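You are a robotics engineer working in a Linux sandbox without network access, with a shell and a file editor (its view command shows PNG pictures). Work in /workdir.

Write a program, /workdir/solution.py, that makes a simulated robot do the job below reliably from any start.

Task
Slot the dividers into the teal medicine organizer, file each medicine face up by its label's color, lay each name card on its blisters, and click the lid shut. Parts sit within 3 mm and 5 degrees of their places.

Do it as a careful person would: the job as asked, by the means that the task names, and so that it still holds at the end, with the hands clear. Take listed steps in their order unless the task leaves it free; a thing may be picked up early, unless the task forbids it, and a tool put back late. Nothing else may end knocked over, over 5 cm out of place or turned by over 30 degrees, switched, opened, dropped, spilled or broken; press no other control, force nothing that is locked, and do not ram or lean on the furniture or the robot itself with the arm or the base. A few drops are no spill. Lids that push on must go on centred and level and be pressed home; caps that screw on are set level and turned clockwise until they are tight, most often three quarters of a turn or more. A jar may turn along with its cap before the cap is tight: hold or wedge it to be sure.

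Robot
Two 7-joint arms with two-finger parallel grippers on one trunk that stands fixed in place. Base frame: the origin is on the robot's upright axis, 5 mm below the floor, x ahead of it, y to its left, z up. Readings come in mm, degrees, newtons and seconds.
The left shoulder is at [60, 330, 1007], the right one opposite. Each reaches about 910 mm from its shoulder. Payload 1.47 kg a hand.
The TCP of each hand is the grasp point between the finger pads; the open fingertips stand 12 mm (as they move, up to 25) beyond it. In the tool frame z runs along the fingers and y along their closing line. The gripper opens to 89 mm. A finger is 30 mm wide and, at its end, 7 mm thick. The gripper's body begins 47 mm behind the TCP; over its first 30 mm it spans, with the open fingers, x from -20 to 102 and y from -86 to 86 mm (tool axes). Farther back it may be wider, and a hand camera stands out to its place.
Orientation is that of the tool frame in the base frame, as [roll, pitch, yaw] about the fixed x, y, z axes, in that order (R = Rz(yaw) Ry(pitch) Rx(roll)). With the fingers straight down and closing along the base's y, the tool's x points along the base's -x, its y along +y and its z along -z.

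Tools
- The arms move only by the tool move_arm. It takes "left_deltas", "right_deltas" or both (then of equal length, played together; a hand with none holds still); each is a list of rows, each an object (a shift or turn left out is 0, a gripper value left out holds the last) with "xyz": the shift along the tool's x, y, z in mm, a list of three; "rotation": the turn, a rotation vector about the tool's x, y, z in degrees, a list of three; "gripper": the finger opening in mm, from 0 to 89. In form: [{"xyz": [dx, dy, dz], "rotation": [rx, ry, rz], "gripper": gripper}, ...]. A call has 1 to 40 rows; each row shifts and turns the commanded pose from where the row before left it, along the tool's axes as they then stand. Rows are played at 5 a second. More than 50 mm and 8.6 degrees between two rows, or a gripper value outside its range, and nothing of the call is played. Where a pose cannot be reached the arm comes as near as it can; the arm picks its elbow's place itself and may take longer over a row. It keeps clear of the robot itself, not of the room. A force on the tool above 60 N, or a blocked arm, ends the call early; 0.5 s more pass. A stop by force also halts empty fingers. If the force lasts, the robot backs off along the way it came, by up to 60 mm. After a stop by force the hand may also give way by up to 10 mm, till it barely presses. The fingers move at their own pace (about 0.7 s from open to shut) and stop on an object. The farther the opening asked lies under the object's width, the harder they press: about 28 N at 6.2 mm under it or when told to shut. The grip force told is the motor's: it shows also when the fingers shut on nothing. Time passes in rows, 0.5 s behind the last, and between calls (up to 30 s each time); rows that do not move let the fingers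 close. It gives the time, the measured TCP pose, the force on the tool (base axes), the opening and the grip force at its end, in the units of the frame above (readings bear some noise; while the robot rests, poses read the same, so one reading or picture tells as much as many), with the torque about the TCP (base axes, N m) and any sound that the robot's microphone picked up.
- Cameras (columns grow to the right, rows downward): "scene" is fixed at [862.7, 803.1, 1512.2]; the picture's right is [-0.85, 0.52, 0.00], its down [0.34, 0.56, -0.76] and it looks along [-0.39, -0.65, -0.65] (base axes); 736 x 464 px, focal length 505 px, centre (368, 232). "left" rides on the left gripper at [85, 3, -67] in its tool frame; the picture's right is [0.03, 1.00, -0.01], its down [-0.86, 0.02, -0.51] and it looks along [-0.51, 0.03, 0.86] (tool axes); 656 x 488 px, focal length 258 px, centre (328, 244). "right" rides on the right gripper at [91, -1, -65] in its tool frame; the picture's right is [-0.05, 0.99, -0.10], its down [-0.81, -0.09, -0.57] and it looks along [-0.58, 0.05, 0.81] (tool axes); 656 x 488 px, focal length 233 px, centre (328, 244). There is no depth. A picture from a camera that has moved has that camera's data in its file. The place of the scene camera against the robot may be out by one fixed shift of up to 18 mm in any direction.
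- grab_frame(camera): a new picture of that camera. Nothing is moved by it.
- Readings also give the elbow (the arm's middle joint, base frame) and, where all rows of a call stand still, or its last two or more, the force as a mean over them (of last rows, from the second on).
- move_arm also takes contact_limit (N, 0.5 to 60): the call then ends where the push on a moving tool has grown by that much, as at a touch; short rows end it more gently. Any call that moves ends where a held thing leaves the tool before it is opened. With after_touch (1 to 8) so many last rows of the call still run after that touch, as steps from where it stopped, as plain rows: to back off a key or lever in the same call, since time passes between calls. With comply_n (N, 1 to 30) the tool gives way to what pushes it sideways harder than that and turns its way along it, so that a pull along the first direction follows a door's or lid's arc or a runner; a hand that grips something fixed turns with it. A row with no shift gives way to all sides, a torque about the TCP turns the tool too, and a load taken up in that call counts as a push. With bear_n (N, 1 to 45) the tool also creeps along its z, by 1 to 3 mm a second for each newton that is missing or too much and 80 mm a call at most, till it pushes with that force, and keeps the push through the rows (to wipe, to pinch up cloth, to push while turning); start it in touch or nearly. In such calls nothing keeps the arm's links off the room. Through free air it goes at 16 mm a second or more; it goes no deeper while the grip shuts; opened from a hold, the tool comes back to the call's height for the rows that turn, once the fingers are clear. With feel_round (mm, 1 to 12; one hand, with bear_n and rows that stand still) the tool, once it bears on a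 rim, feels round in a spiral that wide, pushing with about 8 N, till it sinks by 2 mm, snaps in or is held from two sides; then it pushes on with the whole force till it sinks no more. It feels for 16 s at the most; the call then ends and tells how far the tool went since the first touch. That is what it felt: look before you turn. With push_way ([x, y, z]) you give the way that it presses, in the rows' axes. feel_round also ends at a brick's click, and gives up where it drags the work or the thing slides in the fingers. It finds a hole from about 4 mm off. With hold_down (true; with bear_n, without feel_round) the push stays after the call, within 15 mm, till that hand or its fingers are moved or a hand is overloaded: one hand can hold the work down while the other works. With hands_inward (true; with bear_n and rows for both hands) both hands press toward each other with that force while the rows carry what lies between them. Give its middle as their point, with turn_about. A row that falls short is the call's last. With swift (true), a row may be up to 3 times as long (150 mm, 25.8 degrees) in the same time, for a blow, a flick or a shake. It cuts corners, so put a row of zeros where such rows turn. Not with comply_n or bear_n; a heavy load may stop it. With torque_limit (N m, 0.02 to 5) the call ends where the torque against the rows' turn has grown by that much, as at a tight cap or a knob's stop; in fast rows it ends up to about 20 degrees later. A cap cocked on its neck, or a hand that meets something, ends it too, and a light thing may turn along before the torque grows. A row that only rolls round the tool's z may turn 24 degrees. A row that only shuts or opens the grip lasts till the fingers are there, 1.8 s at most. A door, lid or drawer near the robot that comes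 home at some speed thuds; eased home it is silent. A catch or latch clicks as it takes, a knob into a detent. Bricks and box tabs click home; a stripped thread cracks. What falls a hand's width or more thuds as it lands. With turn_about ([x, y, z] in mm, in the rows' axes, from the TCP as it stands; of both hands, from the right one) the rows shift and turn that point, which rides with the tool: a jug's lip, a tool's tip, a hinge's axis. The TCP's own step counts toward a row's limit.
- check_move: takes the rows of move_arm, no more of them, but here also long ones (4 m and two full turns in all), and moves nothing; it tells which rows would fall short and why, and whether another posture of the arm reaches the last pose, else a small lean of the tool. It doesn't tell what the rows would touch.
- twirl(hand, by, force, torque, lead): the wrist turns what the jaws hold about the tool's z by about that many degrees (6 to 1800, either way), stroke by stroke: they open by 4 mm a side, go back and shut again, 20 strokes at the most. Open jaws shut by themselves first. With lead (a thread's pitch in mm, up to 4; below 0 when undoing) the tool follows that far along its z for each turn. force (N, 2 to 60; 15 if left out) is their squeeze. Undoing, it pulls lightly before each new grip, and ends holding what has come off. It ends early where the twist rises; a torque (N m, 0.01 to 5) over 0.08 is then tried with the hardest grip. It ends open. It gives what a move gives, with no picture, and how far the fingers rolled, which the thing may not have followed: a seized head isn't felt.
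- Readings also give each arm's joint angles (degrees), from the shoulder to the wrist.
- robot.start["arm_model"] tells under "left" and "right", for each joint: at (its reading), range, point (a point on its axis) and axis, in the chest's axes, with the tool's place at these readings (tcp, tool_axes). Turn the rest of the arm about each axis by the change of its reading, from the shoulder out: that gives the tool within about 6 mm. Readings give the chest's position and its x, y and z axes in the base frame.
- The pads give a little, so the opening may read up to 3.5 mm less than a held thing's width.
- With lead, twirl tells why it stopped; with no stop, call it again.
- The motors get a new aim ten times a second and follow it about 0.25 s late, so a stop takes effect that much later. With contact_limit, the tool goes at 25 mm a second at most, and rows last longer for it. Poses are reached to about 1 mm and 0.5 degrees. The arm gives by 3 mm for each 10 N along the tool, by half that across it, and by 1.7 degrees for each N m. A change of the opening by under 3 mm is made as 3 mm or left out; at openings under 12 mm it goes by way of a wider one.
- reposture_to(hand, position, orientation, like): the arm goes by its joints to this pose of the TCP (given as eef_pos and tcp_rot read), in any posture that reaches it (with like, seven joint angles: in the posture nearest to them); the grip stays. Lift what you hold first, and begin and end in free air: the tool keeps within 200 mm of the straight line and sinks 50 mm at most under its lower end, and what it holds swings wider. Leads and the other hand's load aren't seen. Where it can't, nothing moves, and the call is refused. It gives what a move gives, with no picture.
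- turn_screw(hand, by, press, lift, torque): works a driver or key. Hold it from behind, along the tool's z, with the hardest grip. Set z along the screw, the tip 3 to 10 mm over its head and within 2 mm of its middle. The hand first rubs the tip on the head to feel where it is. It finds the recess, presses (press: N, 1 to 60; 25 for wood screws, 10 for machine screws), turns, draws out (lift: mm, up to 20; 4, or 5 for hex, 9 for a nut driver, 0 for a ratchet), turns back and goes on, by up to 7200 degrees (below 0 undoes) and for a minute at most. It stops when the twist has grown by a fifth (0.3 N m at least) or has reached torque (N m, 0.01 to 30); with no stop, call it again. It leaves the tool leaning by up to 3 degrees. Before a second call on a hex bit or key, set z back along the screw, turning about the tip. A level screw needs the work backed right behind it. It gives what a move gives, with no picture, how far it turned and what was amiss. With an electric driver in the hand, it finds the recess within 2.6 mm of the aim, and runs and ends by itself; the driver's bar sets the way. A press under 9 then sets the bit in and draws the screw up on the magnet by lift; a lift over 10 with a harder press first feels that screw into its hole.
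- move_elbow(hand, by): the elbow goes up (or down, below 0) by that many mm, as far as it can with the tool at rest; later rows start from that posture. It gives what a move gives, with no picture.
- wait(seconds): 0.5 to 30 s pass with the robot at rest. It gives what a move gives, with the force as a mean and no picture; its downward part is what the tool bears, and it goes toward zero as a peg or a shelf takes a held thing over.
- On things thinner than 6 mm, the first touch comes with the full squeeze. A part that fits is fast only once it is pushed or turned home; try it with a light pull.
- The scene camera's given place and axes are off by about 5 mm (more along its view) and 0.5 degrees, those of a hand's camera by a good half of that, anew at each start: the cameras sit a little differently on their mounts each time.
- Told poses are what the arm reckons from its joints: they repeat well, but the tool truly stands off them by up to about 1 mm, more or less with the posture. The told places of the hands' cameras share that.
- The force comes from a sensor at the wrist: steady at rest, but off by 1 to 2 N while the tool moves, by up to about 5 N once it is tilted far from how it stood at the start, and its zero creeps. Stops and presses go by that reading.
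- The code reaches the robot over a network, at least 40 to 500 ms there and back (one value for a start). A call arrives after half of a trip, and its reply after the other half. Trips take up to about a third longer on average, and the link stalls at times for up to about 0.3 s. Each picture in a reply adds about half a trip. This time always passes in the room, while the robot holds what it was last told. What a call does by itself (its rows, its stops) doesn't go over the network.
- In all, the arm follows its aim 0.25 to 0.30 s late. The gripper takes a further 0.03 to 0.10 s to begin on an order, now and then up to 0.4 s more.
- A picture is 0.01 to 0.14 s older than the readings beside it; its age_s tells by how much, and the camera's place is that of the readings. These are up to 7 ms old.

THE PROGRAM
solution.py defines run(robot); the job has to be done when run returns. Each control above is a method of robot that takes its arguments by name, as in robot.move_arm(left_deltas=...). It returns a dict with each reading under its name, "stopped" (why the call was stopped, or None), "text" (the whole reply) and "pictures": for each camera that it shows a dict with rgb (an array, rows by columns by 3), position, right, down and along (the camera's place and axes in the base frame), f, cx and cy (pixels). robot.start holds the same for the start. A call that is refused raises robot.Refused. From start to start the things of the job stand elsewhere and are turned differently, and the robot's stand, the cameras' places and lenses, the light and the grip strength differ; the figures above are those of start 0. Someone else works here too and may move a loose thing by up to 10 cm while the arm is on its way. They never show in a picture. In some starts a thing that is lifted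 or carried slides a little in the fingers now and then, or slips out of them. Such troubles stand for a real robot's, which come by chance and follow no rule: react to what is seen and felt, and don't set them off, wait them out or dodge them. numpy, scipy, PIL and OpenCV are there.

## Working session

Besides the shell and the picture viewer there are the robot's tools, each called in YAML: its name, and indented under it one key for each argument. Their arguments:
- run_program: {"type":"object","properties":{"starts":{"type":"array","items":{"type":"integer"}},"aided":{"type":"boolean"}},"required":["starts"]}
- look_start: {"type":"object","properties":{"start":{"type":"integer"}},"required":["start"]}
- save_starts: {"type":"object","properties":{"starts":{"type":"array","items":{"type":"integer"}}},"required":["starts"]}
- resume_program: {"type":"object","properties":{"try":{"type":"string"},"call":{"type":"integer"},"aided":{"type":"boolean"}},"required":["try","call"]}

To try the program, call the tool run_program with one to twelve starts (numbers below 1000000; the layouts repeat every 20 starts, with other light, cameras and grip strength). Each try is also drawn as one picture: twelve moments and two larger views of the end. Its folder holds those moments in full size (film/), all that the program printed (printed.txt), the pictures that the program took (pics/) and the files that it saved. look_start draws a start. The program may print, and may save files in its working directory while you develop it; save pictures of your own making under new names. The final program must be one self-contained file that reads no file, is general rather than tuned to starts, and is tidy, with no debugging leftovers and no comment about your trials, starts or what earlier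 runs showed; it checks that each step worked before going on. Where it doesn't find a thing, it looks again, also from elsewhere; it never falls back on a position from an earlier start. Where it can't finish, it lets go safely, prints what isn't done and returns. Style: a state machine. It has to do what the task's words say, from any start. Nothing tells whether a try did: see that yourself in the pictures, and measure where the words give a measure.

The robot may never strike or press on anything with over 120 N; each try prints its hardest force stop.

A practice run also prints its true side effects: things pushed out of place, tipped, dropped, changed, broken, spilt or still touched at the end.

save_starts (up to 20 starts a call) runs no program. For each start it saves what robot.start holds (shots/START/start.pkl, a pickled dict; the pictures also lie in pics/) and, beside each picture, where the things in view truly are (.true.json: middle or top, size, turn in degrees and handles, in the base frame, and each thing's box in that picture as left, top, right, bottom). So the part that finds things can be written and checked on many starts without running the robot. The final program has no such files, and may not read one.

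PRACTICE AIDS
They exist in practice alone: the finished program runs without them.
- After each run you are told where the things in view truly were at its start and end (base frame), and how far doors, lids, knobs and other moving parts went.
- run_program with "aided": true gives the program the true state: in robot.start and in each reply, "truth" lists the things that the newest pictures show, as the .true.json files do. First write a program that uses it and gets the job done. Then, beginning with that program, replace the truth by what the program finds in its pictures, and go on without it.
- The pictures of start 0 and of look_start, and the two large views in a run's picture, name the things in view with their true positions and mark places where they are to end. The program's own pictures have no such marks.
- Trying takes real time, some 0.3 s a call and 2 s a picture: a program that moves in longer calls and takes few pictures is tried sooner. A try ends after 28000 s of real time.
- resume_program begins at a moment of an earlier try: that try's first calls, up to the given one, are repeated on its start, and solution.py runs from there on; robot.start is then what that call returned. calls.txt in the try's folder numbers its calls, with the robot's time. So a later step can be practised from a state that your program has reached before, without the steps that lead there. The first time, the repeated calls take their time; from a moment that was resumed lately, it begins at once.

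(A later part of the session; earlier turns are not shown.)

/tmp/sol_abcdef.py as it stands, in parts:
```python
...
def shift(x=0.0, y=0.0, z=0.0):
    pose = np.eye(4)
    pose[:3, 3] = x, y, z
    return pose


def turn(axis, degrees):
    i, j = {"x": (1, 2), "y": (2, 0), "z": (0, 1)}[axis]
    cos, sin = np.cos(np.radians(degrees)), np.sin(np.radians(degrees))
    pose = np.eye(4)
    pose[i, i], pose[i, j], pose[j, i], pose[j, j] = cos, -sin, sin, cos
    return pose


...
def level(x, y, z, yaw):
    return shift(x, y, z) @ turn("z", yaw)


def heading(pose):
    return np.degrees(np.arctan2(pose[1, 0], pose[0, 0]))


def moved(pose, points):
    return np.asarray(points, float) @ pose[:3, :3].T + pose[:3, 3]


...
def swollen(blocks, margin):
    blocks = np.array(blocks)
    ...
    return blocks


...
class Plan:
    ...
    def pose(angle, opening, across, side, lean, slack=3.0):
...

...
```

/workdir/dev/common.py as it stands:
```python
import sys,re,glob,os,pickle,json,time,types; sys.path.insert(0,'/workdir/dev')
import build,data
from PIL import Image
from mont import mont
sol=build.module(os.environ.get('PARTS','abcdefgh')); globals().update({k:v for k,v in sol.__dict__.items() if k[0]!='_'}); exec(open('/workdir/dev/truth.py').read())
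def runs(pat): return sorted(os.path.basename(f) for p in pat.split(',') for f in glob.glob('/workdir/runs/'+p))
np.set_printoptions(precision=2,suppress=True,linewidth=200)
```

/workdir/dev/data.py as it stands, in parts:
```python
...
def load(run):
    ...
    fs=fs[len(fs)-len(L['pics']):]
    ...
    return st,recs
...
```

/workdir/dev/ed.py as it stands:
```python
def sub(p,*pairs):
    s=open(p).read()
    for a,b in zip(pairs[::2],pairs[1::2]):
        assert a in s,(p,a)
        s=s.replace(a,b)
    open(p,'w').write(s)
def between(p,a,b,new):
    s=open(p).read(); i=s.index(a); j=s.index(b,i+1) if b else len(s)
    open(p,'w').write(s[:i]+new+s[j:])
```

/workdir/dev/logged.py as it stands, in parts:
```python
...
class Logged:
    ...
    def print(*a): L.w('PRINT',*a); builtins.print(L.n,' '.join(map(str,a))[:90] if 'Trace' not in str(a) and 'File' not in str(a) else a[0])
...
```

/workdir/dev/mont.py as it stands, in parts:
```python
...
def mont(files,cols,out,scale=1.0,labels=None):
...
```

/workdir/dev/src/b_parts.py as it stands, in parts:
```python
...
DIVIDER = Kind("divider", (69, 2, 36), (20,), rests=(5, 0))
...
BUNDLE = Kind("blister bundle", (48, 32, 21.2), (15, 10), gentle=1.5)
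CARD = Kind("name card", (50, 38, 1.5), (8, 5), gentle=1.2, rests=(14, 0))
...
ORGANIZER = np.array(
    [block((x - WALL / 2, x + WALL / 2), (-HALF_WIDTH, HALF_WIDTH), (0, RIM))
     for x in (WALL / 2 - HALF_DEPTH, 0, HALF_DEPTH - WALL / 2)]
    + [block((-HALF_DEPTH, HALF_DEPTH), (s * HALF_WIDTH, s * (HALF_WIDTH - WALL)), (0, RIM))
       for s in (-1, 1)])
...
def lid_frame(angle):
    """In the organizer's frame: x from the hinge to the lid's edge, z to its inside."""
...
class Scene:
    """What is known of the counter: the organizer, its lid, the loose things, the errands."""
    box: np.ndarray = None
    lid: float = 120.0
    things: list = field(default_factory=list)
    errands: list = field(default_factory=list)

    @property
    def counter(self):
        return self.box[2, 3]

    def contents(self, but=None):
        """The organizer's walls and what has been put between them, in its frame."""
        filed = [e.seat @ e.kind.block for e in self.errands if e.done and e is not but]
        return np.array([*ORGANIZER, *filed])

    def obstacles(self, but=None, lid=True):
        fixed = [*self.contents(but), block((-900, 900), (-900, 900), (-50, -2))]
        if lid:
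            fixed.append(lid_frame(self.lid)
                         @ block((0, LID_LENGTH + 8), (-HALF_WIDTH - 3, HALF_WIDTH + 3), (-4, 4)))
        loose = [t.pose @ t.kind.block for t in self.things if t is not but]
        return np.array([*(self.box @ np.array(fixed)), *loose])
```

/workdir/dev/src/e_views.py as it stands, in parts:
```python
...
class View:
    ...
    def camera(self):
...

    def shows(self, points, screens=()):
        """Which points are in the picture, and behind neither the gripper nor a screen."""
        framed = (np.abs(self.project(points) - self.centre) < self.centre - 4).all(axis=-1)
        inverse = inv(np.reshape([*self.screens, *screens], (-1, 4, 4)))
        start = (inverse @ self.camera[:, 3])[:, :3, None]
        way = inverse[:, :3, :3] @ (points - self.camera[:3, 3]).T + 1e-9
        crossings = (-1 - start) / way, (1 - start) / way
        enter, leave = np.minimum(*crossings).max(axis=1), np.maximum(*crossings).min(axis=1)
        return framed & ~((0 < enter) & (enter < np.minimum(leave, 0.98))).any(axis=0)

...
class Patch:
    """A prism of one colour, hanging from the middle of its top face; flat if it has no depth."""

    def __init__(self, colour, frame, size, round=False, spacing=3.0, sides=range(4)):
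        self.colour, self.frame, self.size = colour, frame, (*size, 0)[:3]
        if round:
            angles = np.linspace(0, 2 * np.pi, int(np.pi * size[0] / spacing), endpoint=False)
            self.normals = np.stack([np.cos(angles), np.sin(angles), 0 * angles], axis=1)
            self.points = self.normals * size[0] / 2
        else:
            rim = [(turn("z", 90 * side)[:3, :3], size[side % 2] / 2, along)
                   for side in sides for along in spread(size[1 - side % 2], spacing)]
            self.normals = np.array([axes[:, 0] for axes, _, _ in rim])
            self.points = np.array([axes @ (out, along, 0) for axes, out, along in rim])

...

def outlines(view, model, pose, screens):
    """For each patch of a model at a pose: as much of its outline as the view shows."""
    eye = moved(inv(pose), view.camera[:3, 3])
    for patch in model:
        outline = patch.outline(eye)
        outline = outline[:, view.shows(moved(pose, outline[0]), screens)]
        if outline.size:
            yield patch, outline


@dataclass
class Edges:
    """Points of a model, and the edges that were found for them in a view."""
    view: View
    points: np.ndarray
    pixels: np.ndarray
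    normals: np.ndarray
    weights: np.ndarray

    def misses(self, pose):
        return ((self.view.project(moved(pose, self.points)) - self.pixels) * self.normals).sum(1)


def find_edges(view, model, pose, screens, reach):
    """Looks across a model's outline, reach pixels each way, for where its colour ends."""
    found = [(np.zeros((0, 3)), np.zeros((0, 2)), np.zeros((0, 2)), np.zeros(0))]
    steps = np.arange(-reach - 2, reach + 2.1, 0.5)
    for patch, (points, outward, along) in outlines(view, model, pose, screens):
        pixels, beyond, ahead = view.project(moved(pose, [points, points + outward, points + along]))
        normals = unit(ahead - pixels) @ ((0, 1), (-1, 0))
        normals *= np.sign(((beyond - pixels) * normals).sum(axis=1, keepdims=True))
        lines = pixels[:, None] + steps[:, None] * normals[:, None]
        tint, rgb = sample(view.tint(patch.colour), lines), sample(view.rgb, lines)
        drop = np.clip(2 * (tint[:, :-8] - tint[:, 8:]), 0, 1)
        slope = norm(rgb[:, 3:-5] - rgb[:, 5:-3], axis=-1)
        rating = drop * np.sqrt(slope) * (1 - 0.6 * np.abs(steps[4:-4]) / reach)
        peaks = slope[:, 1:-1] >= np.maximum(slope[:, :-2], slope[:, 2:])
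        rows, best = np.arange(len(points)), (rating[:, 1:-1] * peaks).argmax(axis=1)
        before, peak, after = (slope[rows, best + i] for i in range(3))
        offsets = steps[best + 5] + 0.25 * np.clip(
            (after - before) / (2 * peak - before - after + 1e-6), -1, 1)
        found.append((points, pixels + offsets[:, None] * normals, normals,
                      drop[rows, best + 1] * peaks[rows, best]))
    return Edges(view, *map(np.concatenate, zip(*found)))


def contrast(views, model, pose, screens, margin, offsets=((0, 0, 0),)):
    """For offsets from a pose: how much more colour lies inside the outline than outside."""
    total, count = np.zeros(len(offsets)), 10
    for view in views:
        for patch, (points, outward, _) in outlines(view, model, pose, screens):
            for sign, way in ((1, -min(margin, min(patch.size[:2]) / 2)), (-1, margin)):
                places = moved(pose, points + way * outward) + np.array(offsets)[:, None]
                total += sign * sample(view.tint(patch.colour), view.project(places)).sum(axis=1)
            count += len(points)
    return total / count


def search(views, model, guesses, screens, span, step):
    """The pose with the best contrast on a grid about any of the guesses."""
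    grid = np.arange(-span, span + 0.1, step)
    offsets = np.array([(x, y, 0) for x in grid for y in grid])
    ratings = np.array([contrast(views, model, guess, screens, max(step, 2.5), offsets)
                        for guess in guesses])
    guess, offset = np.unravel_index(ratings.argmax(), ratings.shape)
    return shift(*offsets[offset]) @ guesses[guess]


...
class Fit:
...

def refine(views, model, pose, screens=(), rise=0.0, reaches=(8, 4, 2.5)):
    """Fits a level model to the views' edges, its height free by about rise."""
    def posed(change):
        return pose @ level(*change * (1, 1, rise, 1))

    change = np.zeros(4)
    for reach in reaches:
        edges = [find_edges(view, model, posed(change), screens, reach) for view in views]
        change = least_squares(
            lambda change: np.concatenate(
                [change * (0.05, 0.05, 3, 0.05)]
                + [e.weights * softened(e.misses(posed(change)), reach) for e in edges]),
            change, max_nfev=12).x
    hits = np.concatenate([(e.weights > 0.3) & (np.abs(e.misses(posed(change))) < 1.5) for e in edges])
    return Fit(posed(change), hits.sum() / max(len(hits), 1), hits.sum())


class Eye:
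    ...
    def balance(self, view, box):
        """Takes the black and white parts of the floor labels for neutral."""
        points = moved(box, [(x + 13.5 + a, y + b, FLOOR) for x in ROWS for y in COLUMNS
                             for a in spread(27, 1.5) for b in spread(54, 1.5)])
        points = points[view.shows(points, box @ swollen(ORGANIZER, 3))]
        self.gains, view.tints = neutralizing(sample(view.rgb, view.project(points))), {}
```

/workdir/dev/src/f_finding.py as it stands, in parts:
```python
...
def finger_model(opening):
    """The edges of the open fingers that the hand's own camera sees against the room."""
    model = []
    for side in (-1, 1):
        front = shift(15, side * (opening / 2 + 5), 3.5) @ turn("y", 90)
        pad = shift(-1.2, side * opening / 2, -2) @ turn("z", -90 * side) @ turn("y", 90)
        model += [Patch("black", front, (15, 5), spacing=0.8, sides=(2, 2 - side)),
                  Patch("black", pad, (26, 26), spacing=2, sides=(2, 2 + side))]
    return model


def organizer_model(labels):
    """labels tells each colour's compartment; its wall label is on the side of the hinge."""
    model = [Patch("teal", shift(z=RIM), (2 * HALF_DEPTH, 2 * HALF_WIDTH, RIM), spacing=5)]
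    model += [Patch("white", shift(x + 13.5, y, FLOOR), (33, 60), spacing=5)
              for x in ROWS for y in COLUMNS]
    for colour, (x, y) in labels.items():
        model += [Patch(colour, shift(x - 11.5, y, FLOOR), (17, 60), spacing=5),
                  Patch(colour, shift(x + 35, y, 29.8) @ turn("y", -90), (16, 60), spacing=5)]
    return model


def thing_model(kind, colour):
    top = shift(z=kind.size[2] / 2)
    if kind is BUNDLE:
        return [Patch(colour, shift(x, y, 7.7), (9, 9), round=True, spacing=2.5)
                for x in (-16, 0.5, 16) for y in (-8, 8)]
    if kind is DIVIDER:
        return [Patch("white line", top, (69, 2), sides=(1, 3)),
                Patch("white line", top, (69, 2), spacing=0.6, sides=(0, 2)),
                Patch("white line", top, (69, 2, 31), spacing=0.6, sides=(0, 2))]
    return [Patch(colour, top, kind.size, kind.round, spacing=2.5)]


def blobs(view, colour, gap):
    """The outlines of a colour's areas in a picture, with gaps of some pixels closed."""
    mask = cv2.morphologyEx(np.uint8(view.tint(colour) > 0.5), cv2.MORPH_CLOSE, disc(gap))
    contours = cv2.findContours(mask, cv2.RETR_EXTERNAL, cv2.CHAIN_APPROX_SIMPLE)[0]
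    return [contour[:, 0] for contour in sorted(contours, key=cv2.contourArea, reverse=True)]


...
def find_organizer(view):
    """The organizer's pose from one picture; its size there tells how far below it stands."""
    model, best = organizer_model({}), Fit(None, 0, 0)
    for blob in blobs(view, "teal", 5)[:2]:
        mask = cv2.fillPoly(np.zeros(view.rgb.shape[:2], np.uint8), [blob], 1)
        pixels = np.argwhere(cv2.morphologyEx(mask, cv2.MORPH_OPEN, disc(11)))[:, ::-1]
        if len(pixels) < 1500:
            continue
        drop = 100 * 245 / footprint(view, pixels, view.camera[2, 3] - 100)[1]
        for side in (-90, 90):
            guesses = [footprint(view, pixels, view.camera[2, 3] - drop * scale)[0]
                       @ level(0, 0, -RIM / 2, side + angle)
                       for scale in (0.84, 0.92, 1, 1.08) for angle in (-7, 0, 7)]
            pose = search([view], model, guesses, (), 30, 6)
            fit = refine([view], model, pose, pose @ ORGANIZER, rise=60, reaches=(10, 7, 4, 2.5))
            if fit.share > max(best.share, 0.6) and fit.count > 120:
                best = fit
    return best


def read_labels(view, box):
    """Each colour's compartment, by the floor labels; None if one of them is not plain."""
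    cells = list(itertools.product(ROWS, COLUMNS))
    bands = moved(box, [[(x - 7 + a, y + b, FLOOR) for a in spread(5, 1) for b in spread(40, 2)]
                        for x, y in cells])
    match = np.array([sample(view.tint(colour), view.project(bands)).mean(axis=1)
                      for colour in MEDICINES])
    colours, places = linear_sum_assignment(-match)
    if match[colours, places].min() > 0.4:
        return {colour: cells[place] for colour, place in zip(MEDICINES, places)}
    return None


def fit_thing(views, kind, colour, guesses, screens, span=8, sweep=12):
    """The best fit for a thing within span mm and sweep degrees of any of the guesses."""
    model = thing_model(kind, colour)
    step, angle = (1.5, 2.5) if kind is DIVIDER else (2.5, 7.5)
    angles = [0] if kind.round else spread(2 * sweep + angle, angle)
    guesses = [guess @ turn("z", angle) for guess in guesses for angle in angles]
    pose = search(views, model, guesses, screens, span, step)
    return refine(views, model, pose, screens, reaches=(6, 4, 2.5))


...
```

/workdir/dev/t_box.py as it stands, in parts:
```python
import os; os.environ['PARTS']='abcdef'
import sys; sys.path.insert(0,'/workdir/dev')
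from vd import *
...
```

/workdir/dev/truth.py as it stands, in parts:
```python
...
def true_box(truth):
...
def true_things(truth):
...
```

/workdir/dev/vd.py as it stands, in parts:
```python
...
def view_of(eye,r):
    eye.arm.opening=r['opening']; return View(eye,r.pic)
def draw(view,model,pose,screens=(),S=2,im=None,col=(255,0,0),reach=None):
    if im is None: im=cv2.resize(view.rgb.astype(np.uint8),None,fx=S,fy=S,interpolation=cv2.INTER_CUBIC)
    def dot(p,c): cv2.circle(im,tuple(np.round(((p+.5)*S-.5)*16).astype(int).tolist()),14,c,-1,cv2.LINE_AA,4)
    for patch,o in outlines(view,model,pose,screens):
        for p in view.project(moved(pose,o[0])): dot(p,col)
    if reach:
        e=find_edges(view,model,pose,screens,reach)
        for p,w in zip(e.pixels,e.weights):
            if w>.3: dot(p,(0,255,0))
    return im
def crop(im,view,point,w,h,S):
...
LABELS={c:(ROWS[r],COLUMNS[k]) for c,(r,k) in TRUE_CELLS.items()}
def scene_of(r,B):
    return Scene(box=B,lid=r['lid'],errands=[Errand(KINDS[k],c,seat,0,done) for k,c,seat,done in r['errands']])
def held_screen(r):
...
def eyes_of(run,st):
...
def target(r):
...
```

```bash
cd /workdir && python3 - <<'E'
import sys; sys.path.insert(0,'/workdir/dev')
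from ed import *
f='/workdir/dev/src/e_views.py'
between(f,'def outlines(','@dataclass\nclass Edges','''@dataclass
class Model:
    """What a thing looks like: its patches, and the blocks of its own that may hide them."""
    patches: list
    blocks: tuple = ()

    def outlines(self, view, pose):
        """Each patch, with as much of its outline as the view shows."""
        eye = moved(inv(pose), view.camera[:3, 3])
        view = view.behind([pose @ part for part in self.blocks])
        for patch in self.patches:
            outline = patch.outline(eye)
            outline = outline[:, view.shows(moved(pose, outline[0]))]
            if outline.size:
                yield patch, outline


''')
sub(f,'outlines(view, model, pose, screens)','model.outlines(view, pose)','pose, screens, reach','pose, reach','pose, screens, margin','pose, margin','guesses, screens, span','guesses, span','guess, screens, max','guess, max','pose, screens=(), rise','pose, rise','posed(change), screens, reach','posed(change), reach',
'''    def shows(self, points, screens=()):
''','''    def behind(self, screens):
        """The same view, with more blocks that hide things."""
        view = copy.copy(self)
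        view.screens = [*self.screens, *screens]
        return view

    def shows(self, points):
''','[*self.screens, *screens], (-1','self.screens, (-1','view.shows(points, box @ swollen(ORGANIZER, 3))','view.behind(box @ swollen(ORGANIZER, 3)).shows(points)')
f='/workdir/dev/src/f_finding.py'
sub(f,'''2 + side))]
    return model''','''2 + side))]
    return Model(model)''','''spacing=5)]
    return model''','''spacing=5)]
    return Model(model, blocks)''','def organizer_model(labels):','def organizer_model(labels, blocks=ORGANIZER):','guesses, (), 30','guesses, 30','pose, pose @ ORGANIZER, rise','pose, rise','if fit.share > max(best.share, 0.6) and fit.count > 120','if fit.share > 0.6 and fit.count > max(best.count, 120)',
'guesses, screens, span','guesses, span','pose, screens, reaches','pose, reaches')
between(f,'def thing_model','def blobs','''def thing_model(kind, colour):
    top = shift(z=kind.size[2] / 2)
    if kind is BUNDLE:
        return Model([Patch(colour, shift(x, y, 7.7), (9, 9), round=True, spacing=2.5)
                      for x in (-16, 0, 16) for y in (-8, 8)])
    if kind is DIVIDER:
        return Model([Patch("white line", top, (69, 2), sides=(1, 3)),
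                      Patch("white line", top, (69, 2), spacing=0.6, sides=(0, 2)),
                      Patch("white line", top, (69, 2, 31), spacing=0.6, sides=(0, 2))])
    return Model([Patch(colour, top, kind.size, kind.round, spacing=2.5)])


''')
sub('/workdir/dev/vd.py','pose,screens=(),S','pose,S','outlines(view,model,pose,screens)','(model.outlines(view,pose) if model else [])','pose,screens,reach','pose,reach')
E
python3 dev/t_box.py
cat > dev/t_hover.py <<'E'
import os; os.environ['PARTS']='abcdef'
import sys; sys.path.insert(0,'/workdir/dev')
from vd import *
rng=np.random.default_rng(0); S={}; ims=[]; lab=[]
for run in runs('007*,008*'):
    st,recs=data.load(run); E=eyes_of(run,st)
    for r in recs:
        if r['state']!='approach': continue
        t=target(r); B=true_box(st['truth'])
        if not t or t.tilt>8: continue
        v=view_of(E[r['cam']],r); h=t.pose[2,3]-t.kind.size[2]/2-B[2,3]; rest=min(t.kind.rests,key=lambda x:abs(x-h))
        g=t.pose@level(*rng.uniform(-6,6,2),rest-h,rng.uniform(-9,9)); t0=time.time()
        f=fit_thing([v],t.kind,t.colour,[g]); d=(f.pose-t.pose)[:3,3]@turn('z',heading(v.tool))[:3,:3]; a=0 if t.kind.round else heading(inv(t.pose)@f.pose)
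        c=contrast([v],thing_model(t.kind,t.colour),f.pose,2.5)[0]
        S.setdefault(t.kind.name,[]).append([*d,a,f.share,c,time.time()-t0])
        if norm(d[:2])>1.6 or abs(a)>2 or f.share<.7:
            ims.append(crop(draw(v,thing_model(t.kind,t.colour),f.pose,reach=2.5),v,t.pose[:3,3],240,280,2)); lab.append('%s %d %.1f %.1f %.2f'%(run[9:],r['n'],d[0],d[1],f.share))
for k,a in S.items():
    a=np.array(a); print(k,len(a),'\n mean',a.mean(0),'std',a.std(0),'\n min',a.min(0),'max',a.max(0))
print(len(ims)); mont(ims[:32],8,'/workdir/tmp/m.png',1,lab)
E
python3 dev/t_hover.py
```

```text
0.15871953964233398 1 ['- 1.3 0.3/0.96 364', 'M 9.5 -0.4/0.90 141', 'M 6.6 0.4/0.89 316']
divider 62 
 mean [ 1.   -0.09 -0.01  0.11  0.93  0.74  0.04] std [2.27 0.62 0.08 0.35 0.06 0.07 0.  ] 
 min [-1.09 -1.87 -0.67 -0.75  0.71  0.54  0.04] max [9.87 0.91 0.   1.19 1.   0.85 0.05]
tub 15 
 mean [-0.56  0.12  0.    0.    0.87  0.49  0.02] std [0.57 0.42 0.   0.   0.09 0.13 0.  ] 
 min [-1.46 -0.55  0.    0.    0.74  0.28  0.02] max [0.71 0.93 0.   0.   1.   0.82 0.02]
blister bundle 47 
 mean [ 0.04 -0.04  0.04  1.53  0.87  0.79  0.03] std [0.81 0.52 0.16 0.61 0.07 0.06 0.  ] 
 min [-1.83 -1.28 -0.07 -0.17  0.65  0.6   0.02] max [1.66 1.26 0.27 2.52 0.97 0.86 0.03]
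pot 15 
 mean [-1.21 -0.02  0.13  0.    0.71  0.45  0.02] std [1.94 0.71 0.13 0.   0.18 0.16 0.  ] 
 min [-7.65 -1.3  -0.13  0.    0.42  0.21  0.02] max [0.57 1.15 0.2  0.   1.   0.78 0.02]
carton 15 
 mean [ 0.08  0.02  0.   -0.01  0.93  0.78  0.02] std [0.74 0.47 0.   0.38 0.12 0.14 0.  ] 
 min [-1.63 -1.01  0.   -0.81  0.59  0.44  0.01] max [0.96 0.89 0.   0.78 1.   0.88 0.02]
name card 45 
 mean [ 0.25  0.04 -0.43  0.08  0.96  0.83  0.02] std [0.71 0.61 0.72 0.37 0.1  0.08 0.  ] 
 min [-1.56 -1.25 -1.25 -0.58  0.53  0.53  0.01] max [2.27 2.17 1.42 0.82 1.   0.88 0.02]
39
```

View /workdir/tmp/m.png

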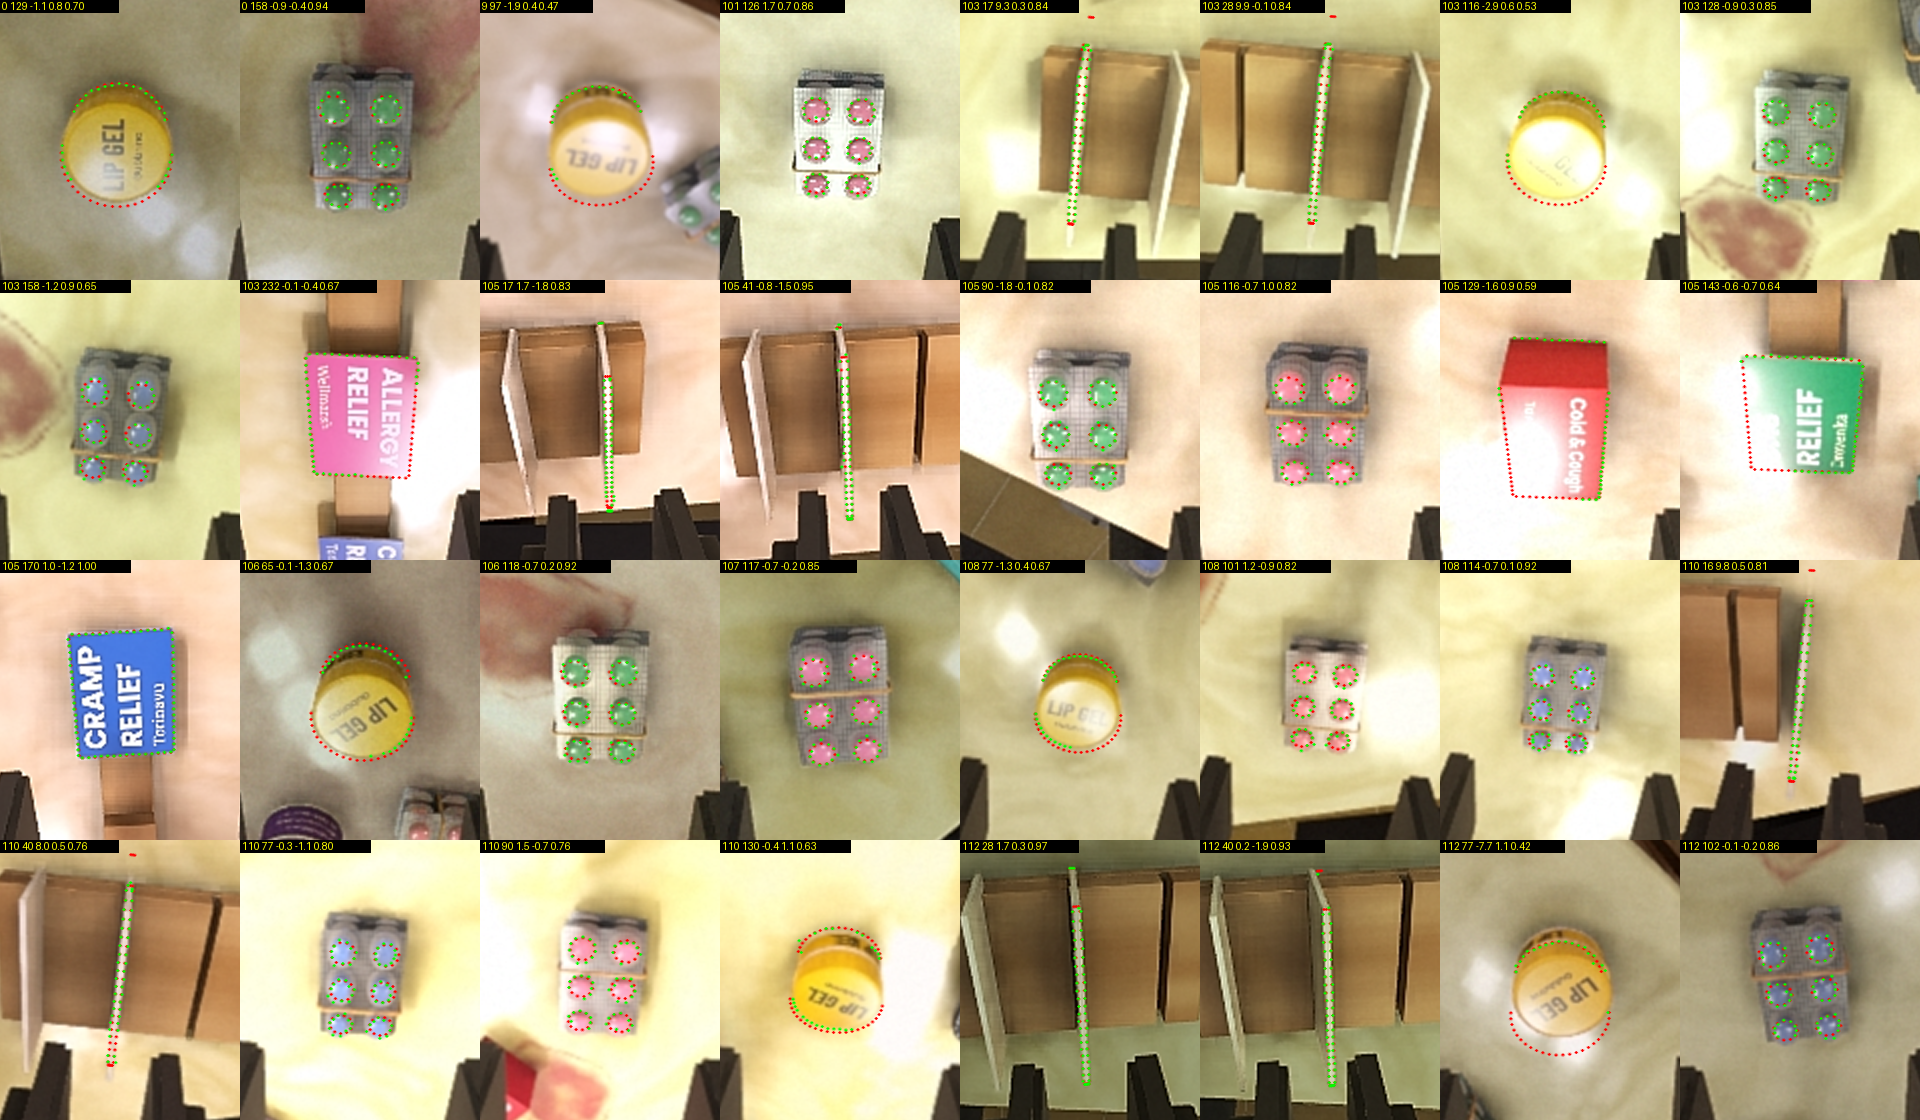

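```bash
cd /workdir && cat > /tmp/l.py <<'E'
import os; os.environ['PARTS']='abcdef'
import sys; sys.path.insert(0,'/workdir/dev')
from vd import *
ims=[]; H=[]
for run in runs('007*,008*'):
    st,recs=data.load(run); E=eyes_of(run,st); B=true_box(st['truth'])
    V=[view_of(E['right'],r) for r in recs[3:6]]
    H.append([refine(V,thing_model(CARD,t.colour),t.pose,rise=30,reaches=(4,2.5)).pose[2,3]-B[2,3] for t in true_things(st['truth']) if t.kind is CARD])
    if run[-3:] in('101','105','107'):
        for r in (recs[0],recs[3]):
            v=view_of(E[r['cam']],r)
            for t in true_things(r['truth']):
                if t.kind.round and v.shows(t.pose[None,:3,3])[0]: ims.append(crop(draw(v,thing_model(t.kind,t.colour),t.pose,S=5),v,t.pose[:3,3],380,400,5))
print(np.array(H).T)
mont(ims[:10],5,'/workdir/tmp/m.png')
E
python3 /tmp/l.py
```

```text
[[16.89 13.97 14.34 15.19 13.66 14.01 16.17 14.42 13.95 14.7  14.58 14.5  15.64 17.61 12.4 ]
 [16.19 13.28 14.46 14.84 14.68 13.82 15.44 14.22 14.33 14.36 14.38 14.37 14.27 15.19 12.38]
 [16.66 14.58 14.7  14.98 14.85 14.4  15.95 14.78 14.57 14.95 14.76 14.5  14.4  16.31 12.83]]
```

View /workdir/tmp/m.png

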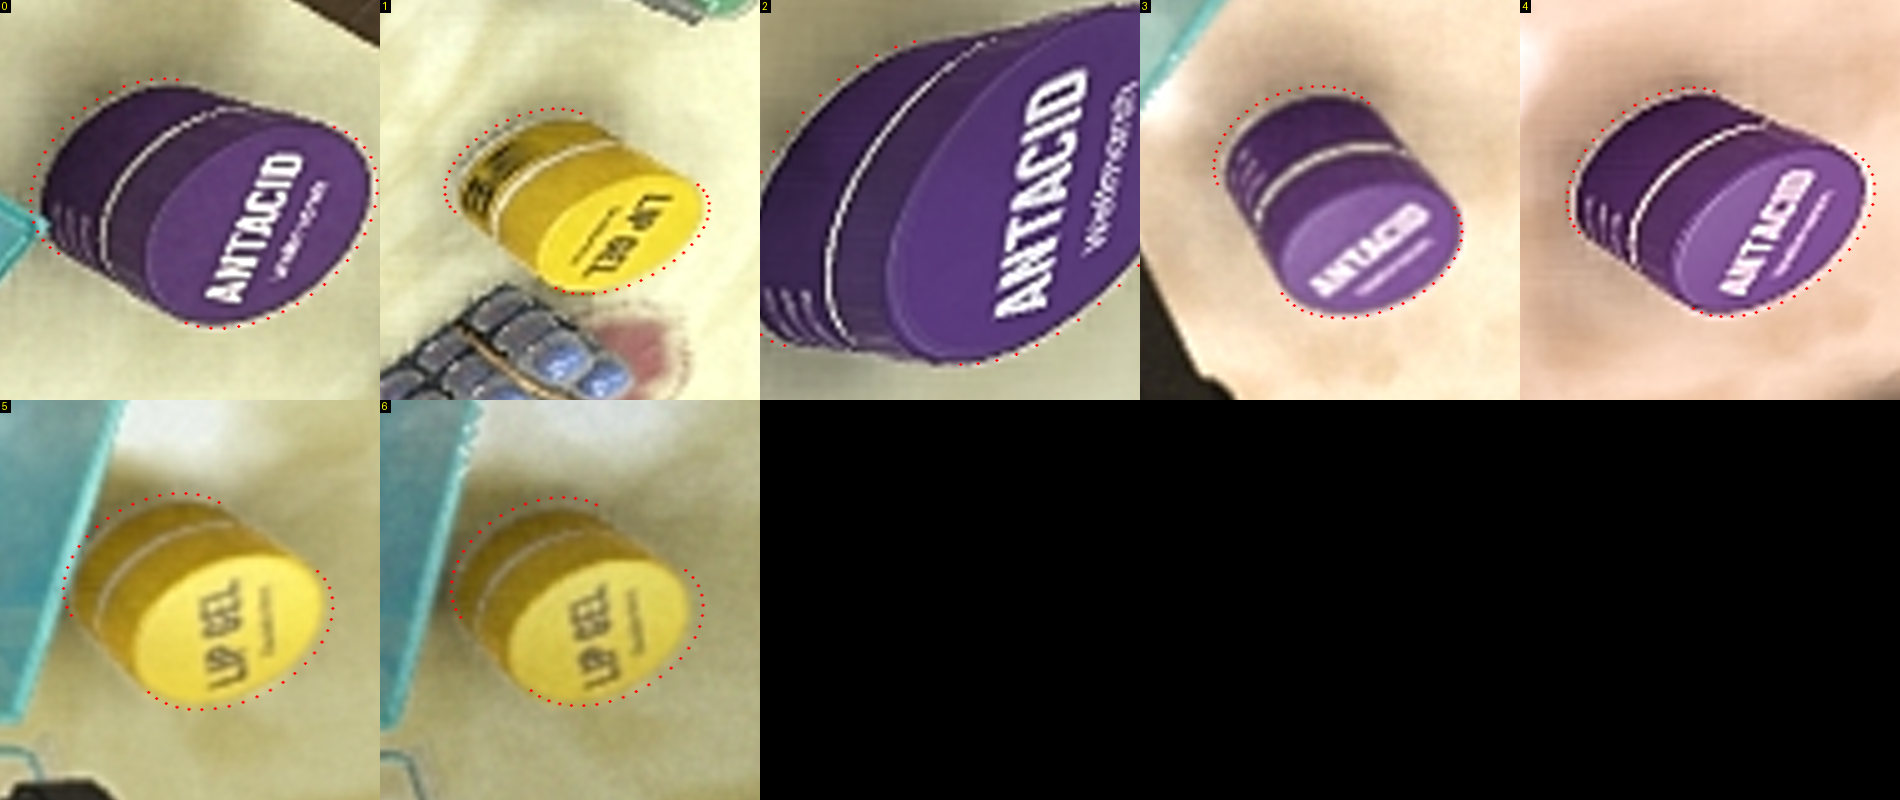

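```bash
cd /workdir && python3 - <<'E'
import sys; sys.path.insert(0,'/workdir/dev')
from ed import *
f='/workdir/dev/src/f_finding.py'
between(f,'def thing_model','def blobs','''def lid_model():
    return Model([Patch("teal", shift(x, y) @ turn("x", face), size, spacing=6)
                  for x, y, size in ((80, -117, (140, 3)), (80, 117, (140, 3)), (155, 0, (3, 220)))
                  for face in (0, 180)])


def thing_model(kind, colour):
    top = shift(z=kind.size[2] / 2)
    if kind is BUNDLE:
        return Model([Patch(colour, turn("z", 1.5) @ shift(x, y, 7.7), (9, 9), round=True)
                      for x in (-16, 0, 16) for y in (-8, 8)])
    if kind is DIVIDER:
        faces = [(top, 69, (0, 2))] + [
            (turn("z", side) @ shift(34.5, 0, 2.5) @ turn("y", 90), 31, (0,)) for side in (0, 180)]
        return Model([Patch("white line", frame, (length, 2), spacing=spacing, sides=sides)
                      for frame, length, ends in faces
                      for spacing, sides in ((2.5, (1, 3)), (0.5, ends))])
    if kind.round:
        return Model([Patch(colour, top, np.subtract(kind.size, 1.8), round=True)])
    return Model([Patch(colour, top, kind.size)])


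''')
sub(f,'def read_labels','''def fit_organizer(views, scene, rise=2.0):
    """The organizer's pose, looked for ever farther from where it was."""
    model = organizer_model(scene.labels, scene.contents())
    fits = []
    for span, step, angles in ((9, 3, (0,)), (30, 5, (-6, 0, 6)), (120, 6, range(-30, 31, 6))):
        pose = search(views, model, [scene.box @ turn("z", a) for a in angles], span, step)
        fits.append(refine(views, model, pose, rise))
        if fits[-1].share > 0.75 and fits[-1].count > 100:
            break
    return max(fits, key=lambda fit: fit.share * fit.count)


def lid_angle(views, box):
    angles, model = np.arange(0, 150, 1.0), lid_model()
    ratings = [contrast(views, model, box @ lid_frame(angle), 3)[0] for angle in angles]
    return angles[np.convolve(ratings, (1, 2, 1), "same").argmax()]


def read_labels''')
sub('/workdir/dev/src/e_views.py','spacing=3.0','spacing=2.5')
sub('/workdir/dev/src/b_parts.py','''    things: list =''','''    labels: dict = field(default_factory=dict)
    things: list =''')
sub('/workdir/dev/vd.py',"lid=r['lid'],","lid=r['lid'],labels=LABELS,")
E
python3 dev/t_hover.py
cat > dev/t_carry.py <<'E'
import os; os.environ['PARTS']='abcdef'
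import sys; sys.path.insert(0,'/workdir/dev')
from vd import *
rng=np.random.default_rng(0); S={}; ims=[]; lab=[]
for run in runs(sys.argv[1] if sys.argv[1:] else '007*,008*'):
    st,recs=data.load(run); E=eyes_of(run,st)
    for r in recs:
        B=true_box(r['truth'])
        if r['state'] in('approach','recover') or B is None: continue
        v=view_of(E[r['cam']],r); lid=[t['now'] for t in r['truth'] if 'lid' in t['name'] and 'now' in t]
        if r is recs[0] or r is recs[3] or r['state'] in('swing_lid','latch'):
            if lid: S.setdefault('lid '+r['state'],[]).append([lid_angle([v],B)-lid[0]])
        if r['state']=='survey': continue
        sc=scene_of(r,B@level(*rng.uniform(-1,1,4)*((4,4,1,1) if rng.random()<.8 else (70,70,1,20)))); t0=time.time()
        f=fit_organizer([v.behind(held_screen(r))],sc); seat=r['errands'][r['errand']][2]; d=(inv(B)@f.pose@seat-seat)[:3,3]; a=heading(inv(B)@f.pose)
        S.setdefault('box '+r['state']+str(int(r['errand']>3)+int(r['errand']>9)),[]).append([*d,a,f.share,f.count,time.time()-t0])
        if norm(d[:2])>2.2 or abs(a)>1.2: ims.append(Image.fromarray(draw(v,organizer_model(LABELS,sc.contents()),f.pose,S=1,reach=2.5))); lab.append('%s %d %s %.2f'%(run[9:],r['n'],d,f.share))
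        t=target(r)
        if r['state'] in('carry','check') and t and t.tilt<8:
            sc.box=B; vv=v.behind(B@sc.contents(sc.errands[r['errand']]))
            f=fit_thing([vv],t.kind,t.colour,[t.pose@level(*rng.uniform(-3,3,2),0,0)],6,5); d=(f.pose-t.pose)[:3,3]@turn('z',heading(v.tool))[:3,:3]; a=0 if t.kind.round else heading(inv(t.pose)@f.pose)
            S.setdefault(r['state']+' '+t.kind.name,[]).append([*d[:2],a,f.share,f.count])
np.set_printoptions(formatter={'float':lambda x:'%.2g'%round(x,2) if abs(x)<10 else '%d'%x})
for k,a in sorted(S.items()):
    a=np.array(a); print('%-20s'%k,len(a),'med',np.median(a,0),'std',a.std(0)[:4],'min',a.min(0),'max',a.max(0)[:4])
print(len(ims)); mont(ims[:6],3,'/workdir/tmp/m.png',1,lab)
E
time python3 dev/t_carry.py
```

```text
divider 62 
 mean [ 0.42 -0.08 -0.01  0.12  0.94  0.78  0.06] std [1.68 0.62 0.08 0.3  0.05 0.06 0.  ] 
 min [-11.14  -1.82  -0.67  -0.6    0.74   0.58   0.05] max [2.54 0.95 0.   1.01 1.   0.86 0.06]
tub 15 
 mean [-0.13  0.07  0.    0.    0.87  0.56  0.02] std [0.46 0.43 0.   0.   0.08 0.12 0.  ] 
 min [-0.85 -0.55  0.    0.    0.76  0.37  0.02] max [0.82 1.17 0.   0.   1.   0.82 0.02]
blister bundle 47 
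 mean [ 0.   -0.03  0.04 -0.04  0.87  0.79  0.03] std [0.82 0.54 0.16 0.72 0.07 0.06 0.  ] 
 min [-1.77 -1.27 -0.07 -2.78  0.7   0.59  0.03] max [1.57 1.06 0.27 1.17 0.98 0.86 0.04]
pot 15 
 mean [-0.3  -0.06  0.13  0.    0.78  0.47  0.02] std [0.38 0.65 0.13 0.   0.18 0.15 0.  ] 
 min [-1.23 -1.06 -0.13  0.    0.46  0.24  0.02] max [0.23 1.03 0.2  0.   1.   0.8  0.02]
carton 15 
 mean [ 0.08  0.02  0.   -0.01  0.93  0.78  0.02] std [0.74 0.47 0.   0.38 0.12 0.14 0.  ] 
 min [-1.63 -1.01  0.   -0.81  0.59  0.44  0.02] max [0.96 0.89 0.   0.78 1.   0.88 0.02]
name card 45 
 mean [ 0.25  0.04 -0.43  0.08  0.96  0.83  0.02] std [0.71 0.61 0.72 0.37 0.1  0.08 0.  ] 
 min [-1.56 -1.25 -1.25 -0.58  0.53  0.53  0.02] max [2.27 2.17 1.42 0.82 1.   0.88 0.03]
27
box carry0           65 med [0.28 0.1 -0.73 0.03 0.95 455 0.08] std [0.48 0.41 0.47 0.21] min [-0.85 -1.1 -1.2 -0.42 0.88 304 0.06] max [1.5 1.3 0.74 0.42]
box carry1           96 med [0.21 -0.01 -0.7 -0.04 0.92 334 0.07] std [0.52 0.59 0.79 0.13] min [-1.1 -1.8 -1.7 -0.27 0.64 101 0.04] max [1.7 1.5 1.7 0.38]
box carry2           48 med [0.24 -0.02 -1 -0.08 0.82 251 0.08] std [0.51 0.71 0.63 0.23] min [-0.85 -2.3 -2 -0.51 0.65 126 0.05] max [1.2 1.1 1.3 0.45]
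box check0           58 med [0.26 -0.01 -0.71 0.02 0.95 466 0.08] std [0.47 0.35 0.53 0.19] min [-0.75 -0.75 -1.3 -0.36 0.88 311 0.06] max [1.4 0.86 0.94 0.44]
box check1           88 med [0.18 0.03 -0.78 -0.03 0.9 336 0.07] std [0.61 0.62 0.78 0.15] min [-1.1 -1.6 -1.8 -0.28 0.61 113 0.05] max [3.6 1.6 1.7 0.4]
box check2           44 med [0.19 -0.02 -1.1 -0.07 0.84 274 0.07] std [4.1 1.2 0.63 0.46] min [-21 -1.8 -1.8 -2.5 0.23 48 0.06] max [2.2 6.9 1.2 0.45]
box latch2           30 med [1 0.91 1 -0 0.22 101 0.69] std [27 26 1.3 0.64] min [-146 -56 -1.6 -2.1 0.07 16 0.57] max [4 132 4.1 1.5]
box place0           7 med [0.36 0.34 -0.89 -0.11 0.93 347 0.09] std [0.58 0.29 0.19 0.25] min [-0.39 0.02 -1.1 -0.34 0.91 345 0.06] max [1.4 0.97 -0.53 0.27]
box place1           8 med [0.31 0.05 0.91 -0.03 0.79 210 0.1] std [0.46 31 0.13 0.06] min [-0.73 -0.8 0.62 -0.07 0.34 43 0.06] max [0.73 94 1.1 0.15]
box place2           4 med [-0.25 0.93 -0.68 -0.08 0.74 184 0.66] std [0.15 0.12 0.08 0.04] min [-0.43 0.89 -0.83 -0.12 0.74 172 0.6] max [-0.01 1.2 -0.62 -0.04]
box swing_lid2       60 med [0.26 0.19 -0.9 -0.07 0.78 174 0.36] std [2.1 11 1.4 0.3] min [-12 -22 -2.6 -0.93 0.06 13 0.05] max [6.2 84 6.6 0.56]
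carry blister bundle 48 med [0.91 -0.03 -0.02 0.58 38] std [1.5 0.93 2.5 0.14] min [-2.4 -2.9 -7.3 0.27 17] max [3.5 2.1 7.2 0.82]
carry carton         15 med [0.25 0.1 -0.16 0.91 30] std [1.7 0.44 0.52 0.12] min [-1.1 -0.83 -1.4 0.64 23] max [6.2 1.1 0.62 1]
carry divider        65 med [1.6 0.07 -0.29 0.83 38] std [2.2 1 3.4 0.15] min [-7.7 -3.8 -10 0.44 21] max [6.7 2.4 7.3 1]
carry name card      48 med [0.16 0.25 -0.39 0.89 34] std [1.3 0.67 1.3 0.18] min [-3.9 -1.4 -4.8 0.03 1] max [2.1 2.1 1.6 1]
carry pot            15 med [0.04 -0.21 0 0.84 27] std [0.55 0.4 0 0.1] min [-1.2 -0.72 0 0.67 21] max [1 0.92 0 0.97]
carry tub            15 med [-0.06 0.04 0 0.89 33] std [0.62 0.35 0 0.14] min [-0.69 -0.76 0 0.54 20] max [1.7 0.36 0 1]
check blister bundle 43 med [-0.33 -0.17 0.03 0.86 57] std [0.87 0.65 0.92 0.07] min [-2.5 -1.3 -2 0.64 42] max [1.7 1.2 2.4 0.98]
check carton         15 med [0.72 0.19 0.05 0.84 51] std [1.8 0.42 0.37 0.05] min [-5.7 -0.88 -0.67 0.76 47] max [2 1.1 0.92 0.93]
check divider        58 med [0.48 -0.04 -0.08 1 64] std [0.54 0.41 0.22 0.1] min [-0.63 -1.5 -0.68 0.69 44] max [1.4 0.87 0.54 1]
check name card      44 med [0.5 0.08 0.03 0.99 69] std [0.56 0.47 0.32 0.02] min [-1.9 -1 -0.94 0.94 52] max [1.3 1.1 0.72 1]
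check pot            15 med [-0.21 0.24 0 0.56 23] std [3.2 1.3 0 0.23] min [-4.6 -2.6 0 0.22 9] max [8.9 2.5 0 0.93]
check tub            15 med [-0.26 0.09 0 0.67 30] std [1.4 0.56 0 0.12] min [-5.7 -0.99 0 0.33 15] max [0.79 1.3 0 0.87]
lid latch            30 med [8] std [6] min [-2] max [24]
lid survey           30 med [-105] std [19] min [-112] max [1]
lid swing_lid        60 med [-18] std [22] min [-91] max [6.1]
45
real	2m24.890s
user	2m20.506s
sys	0m5.799s
```

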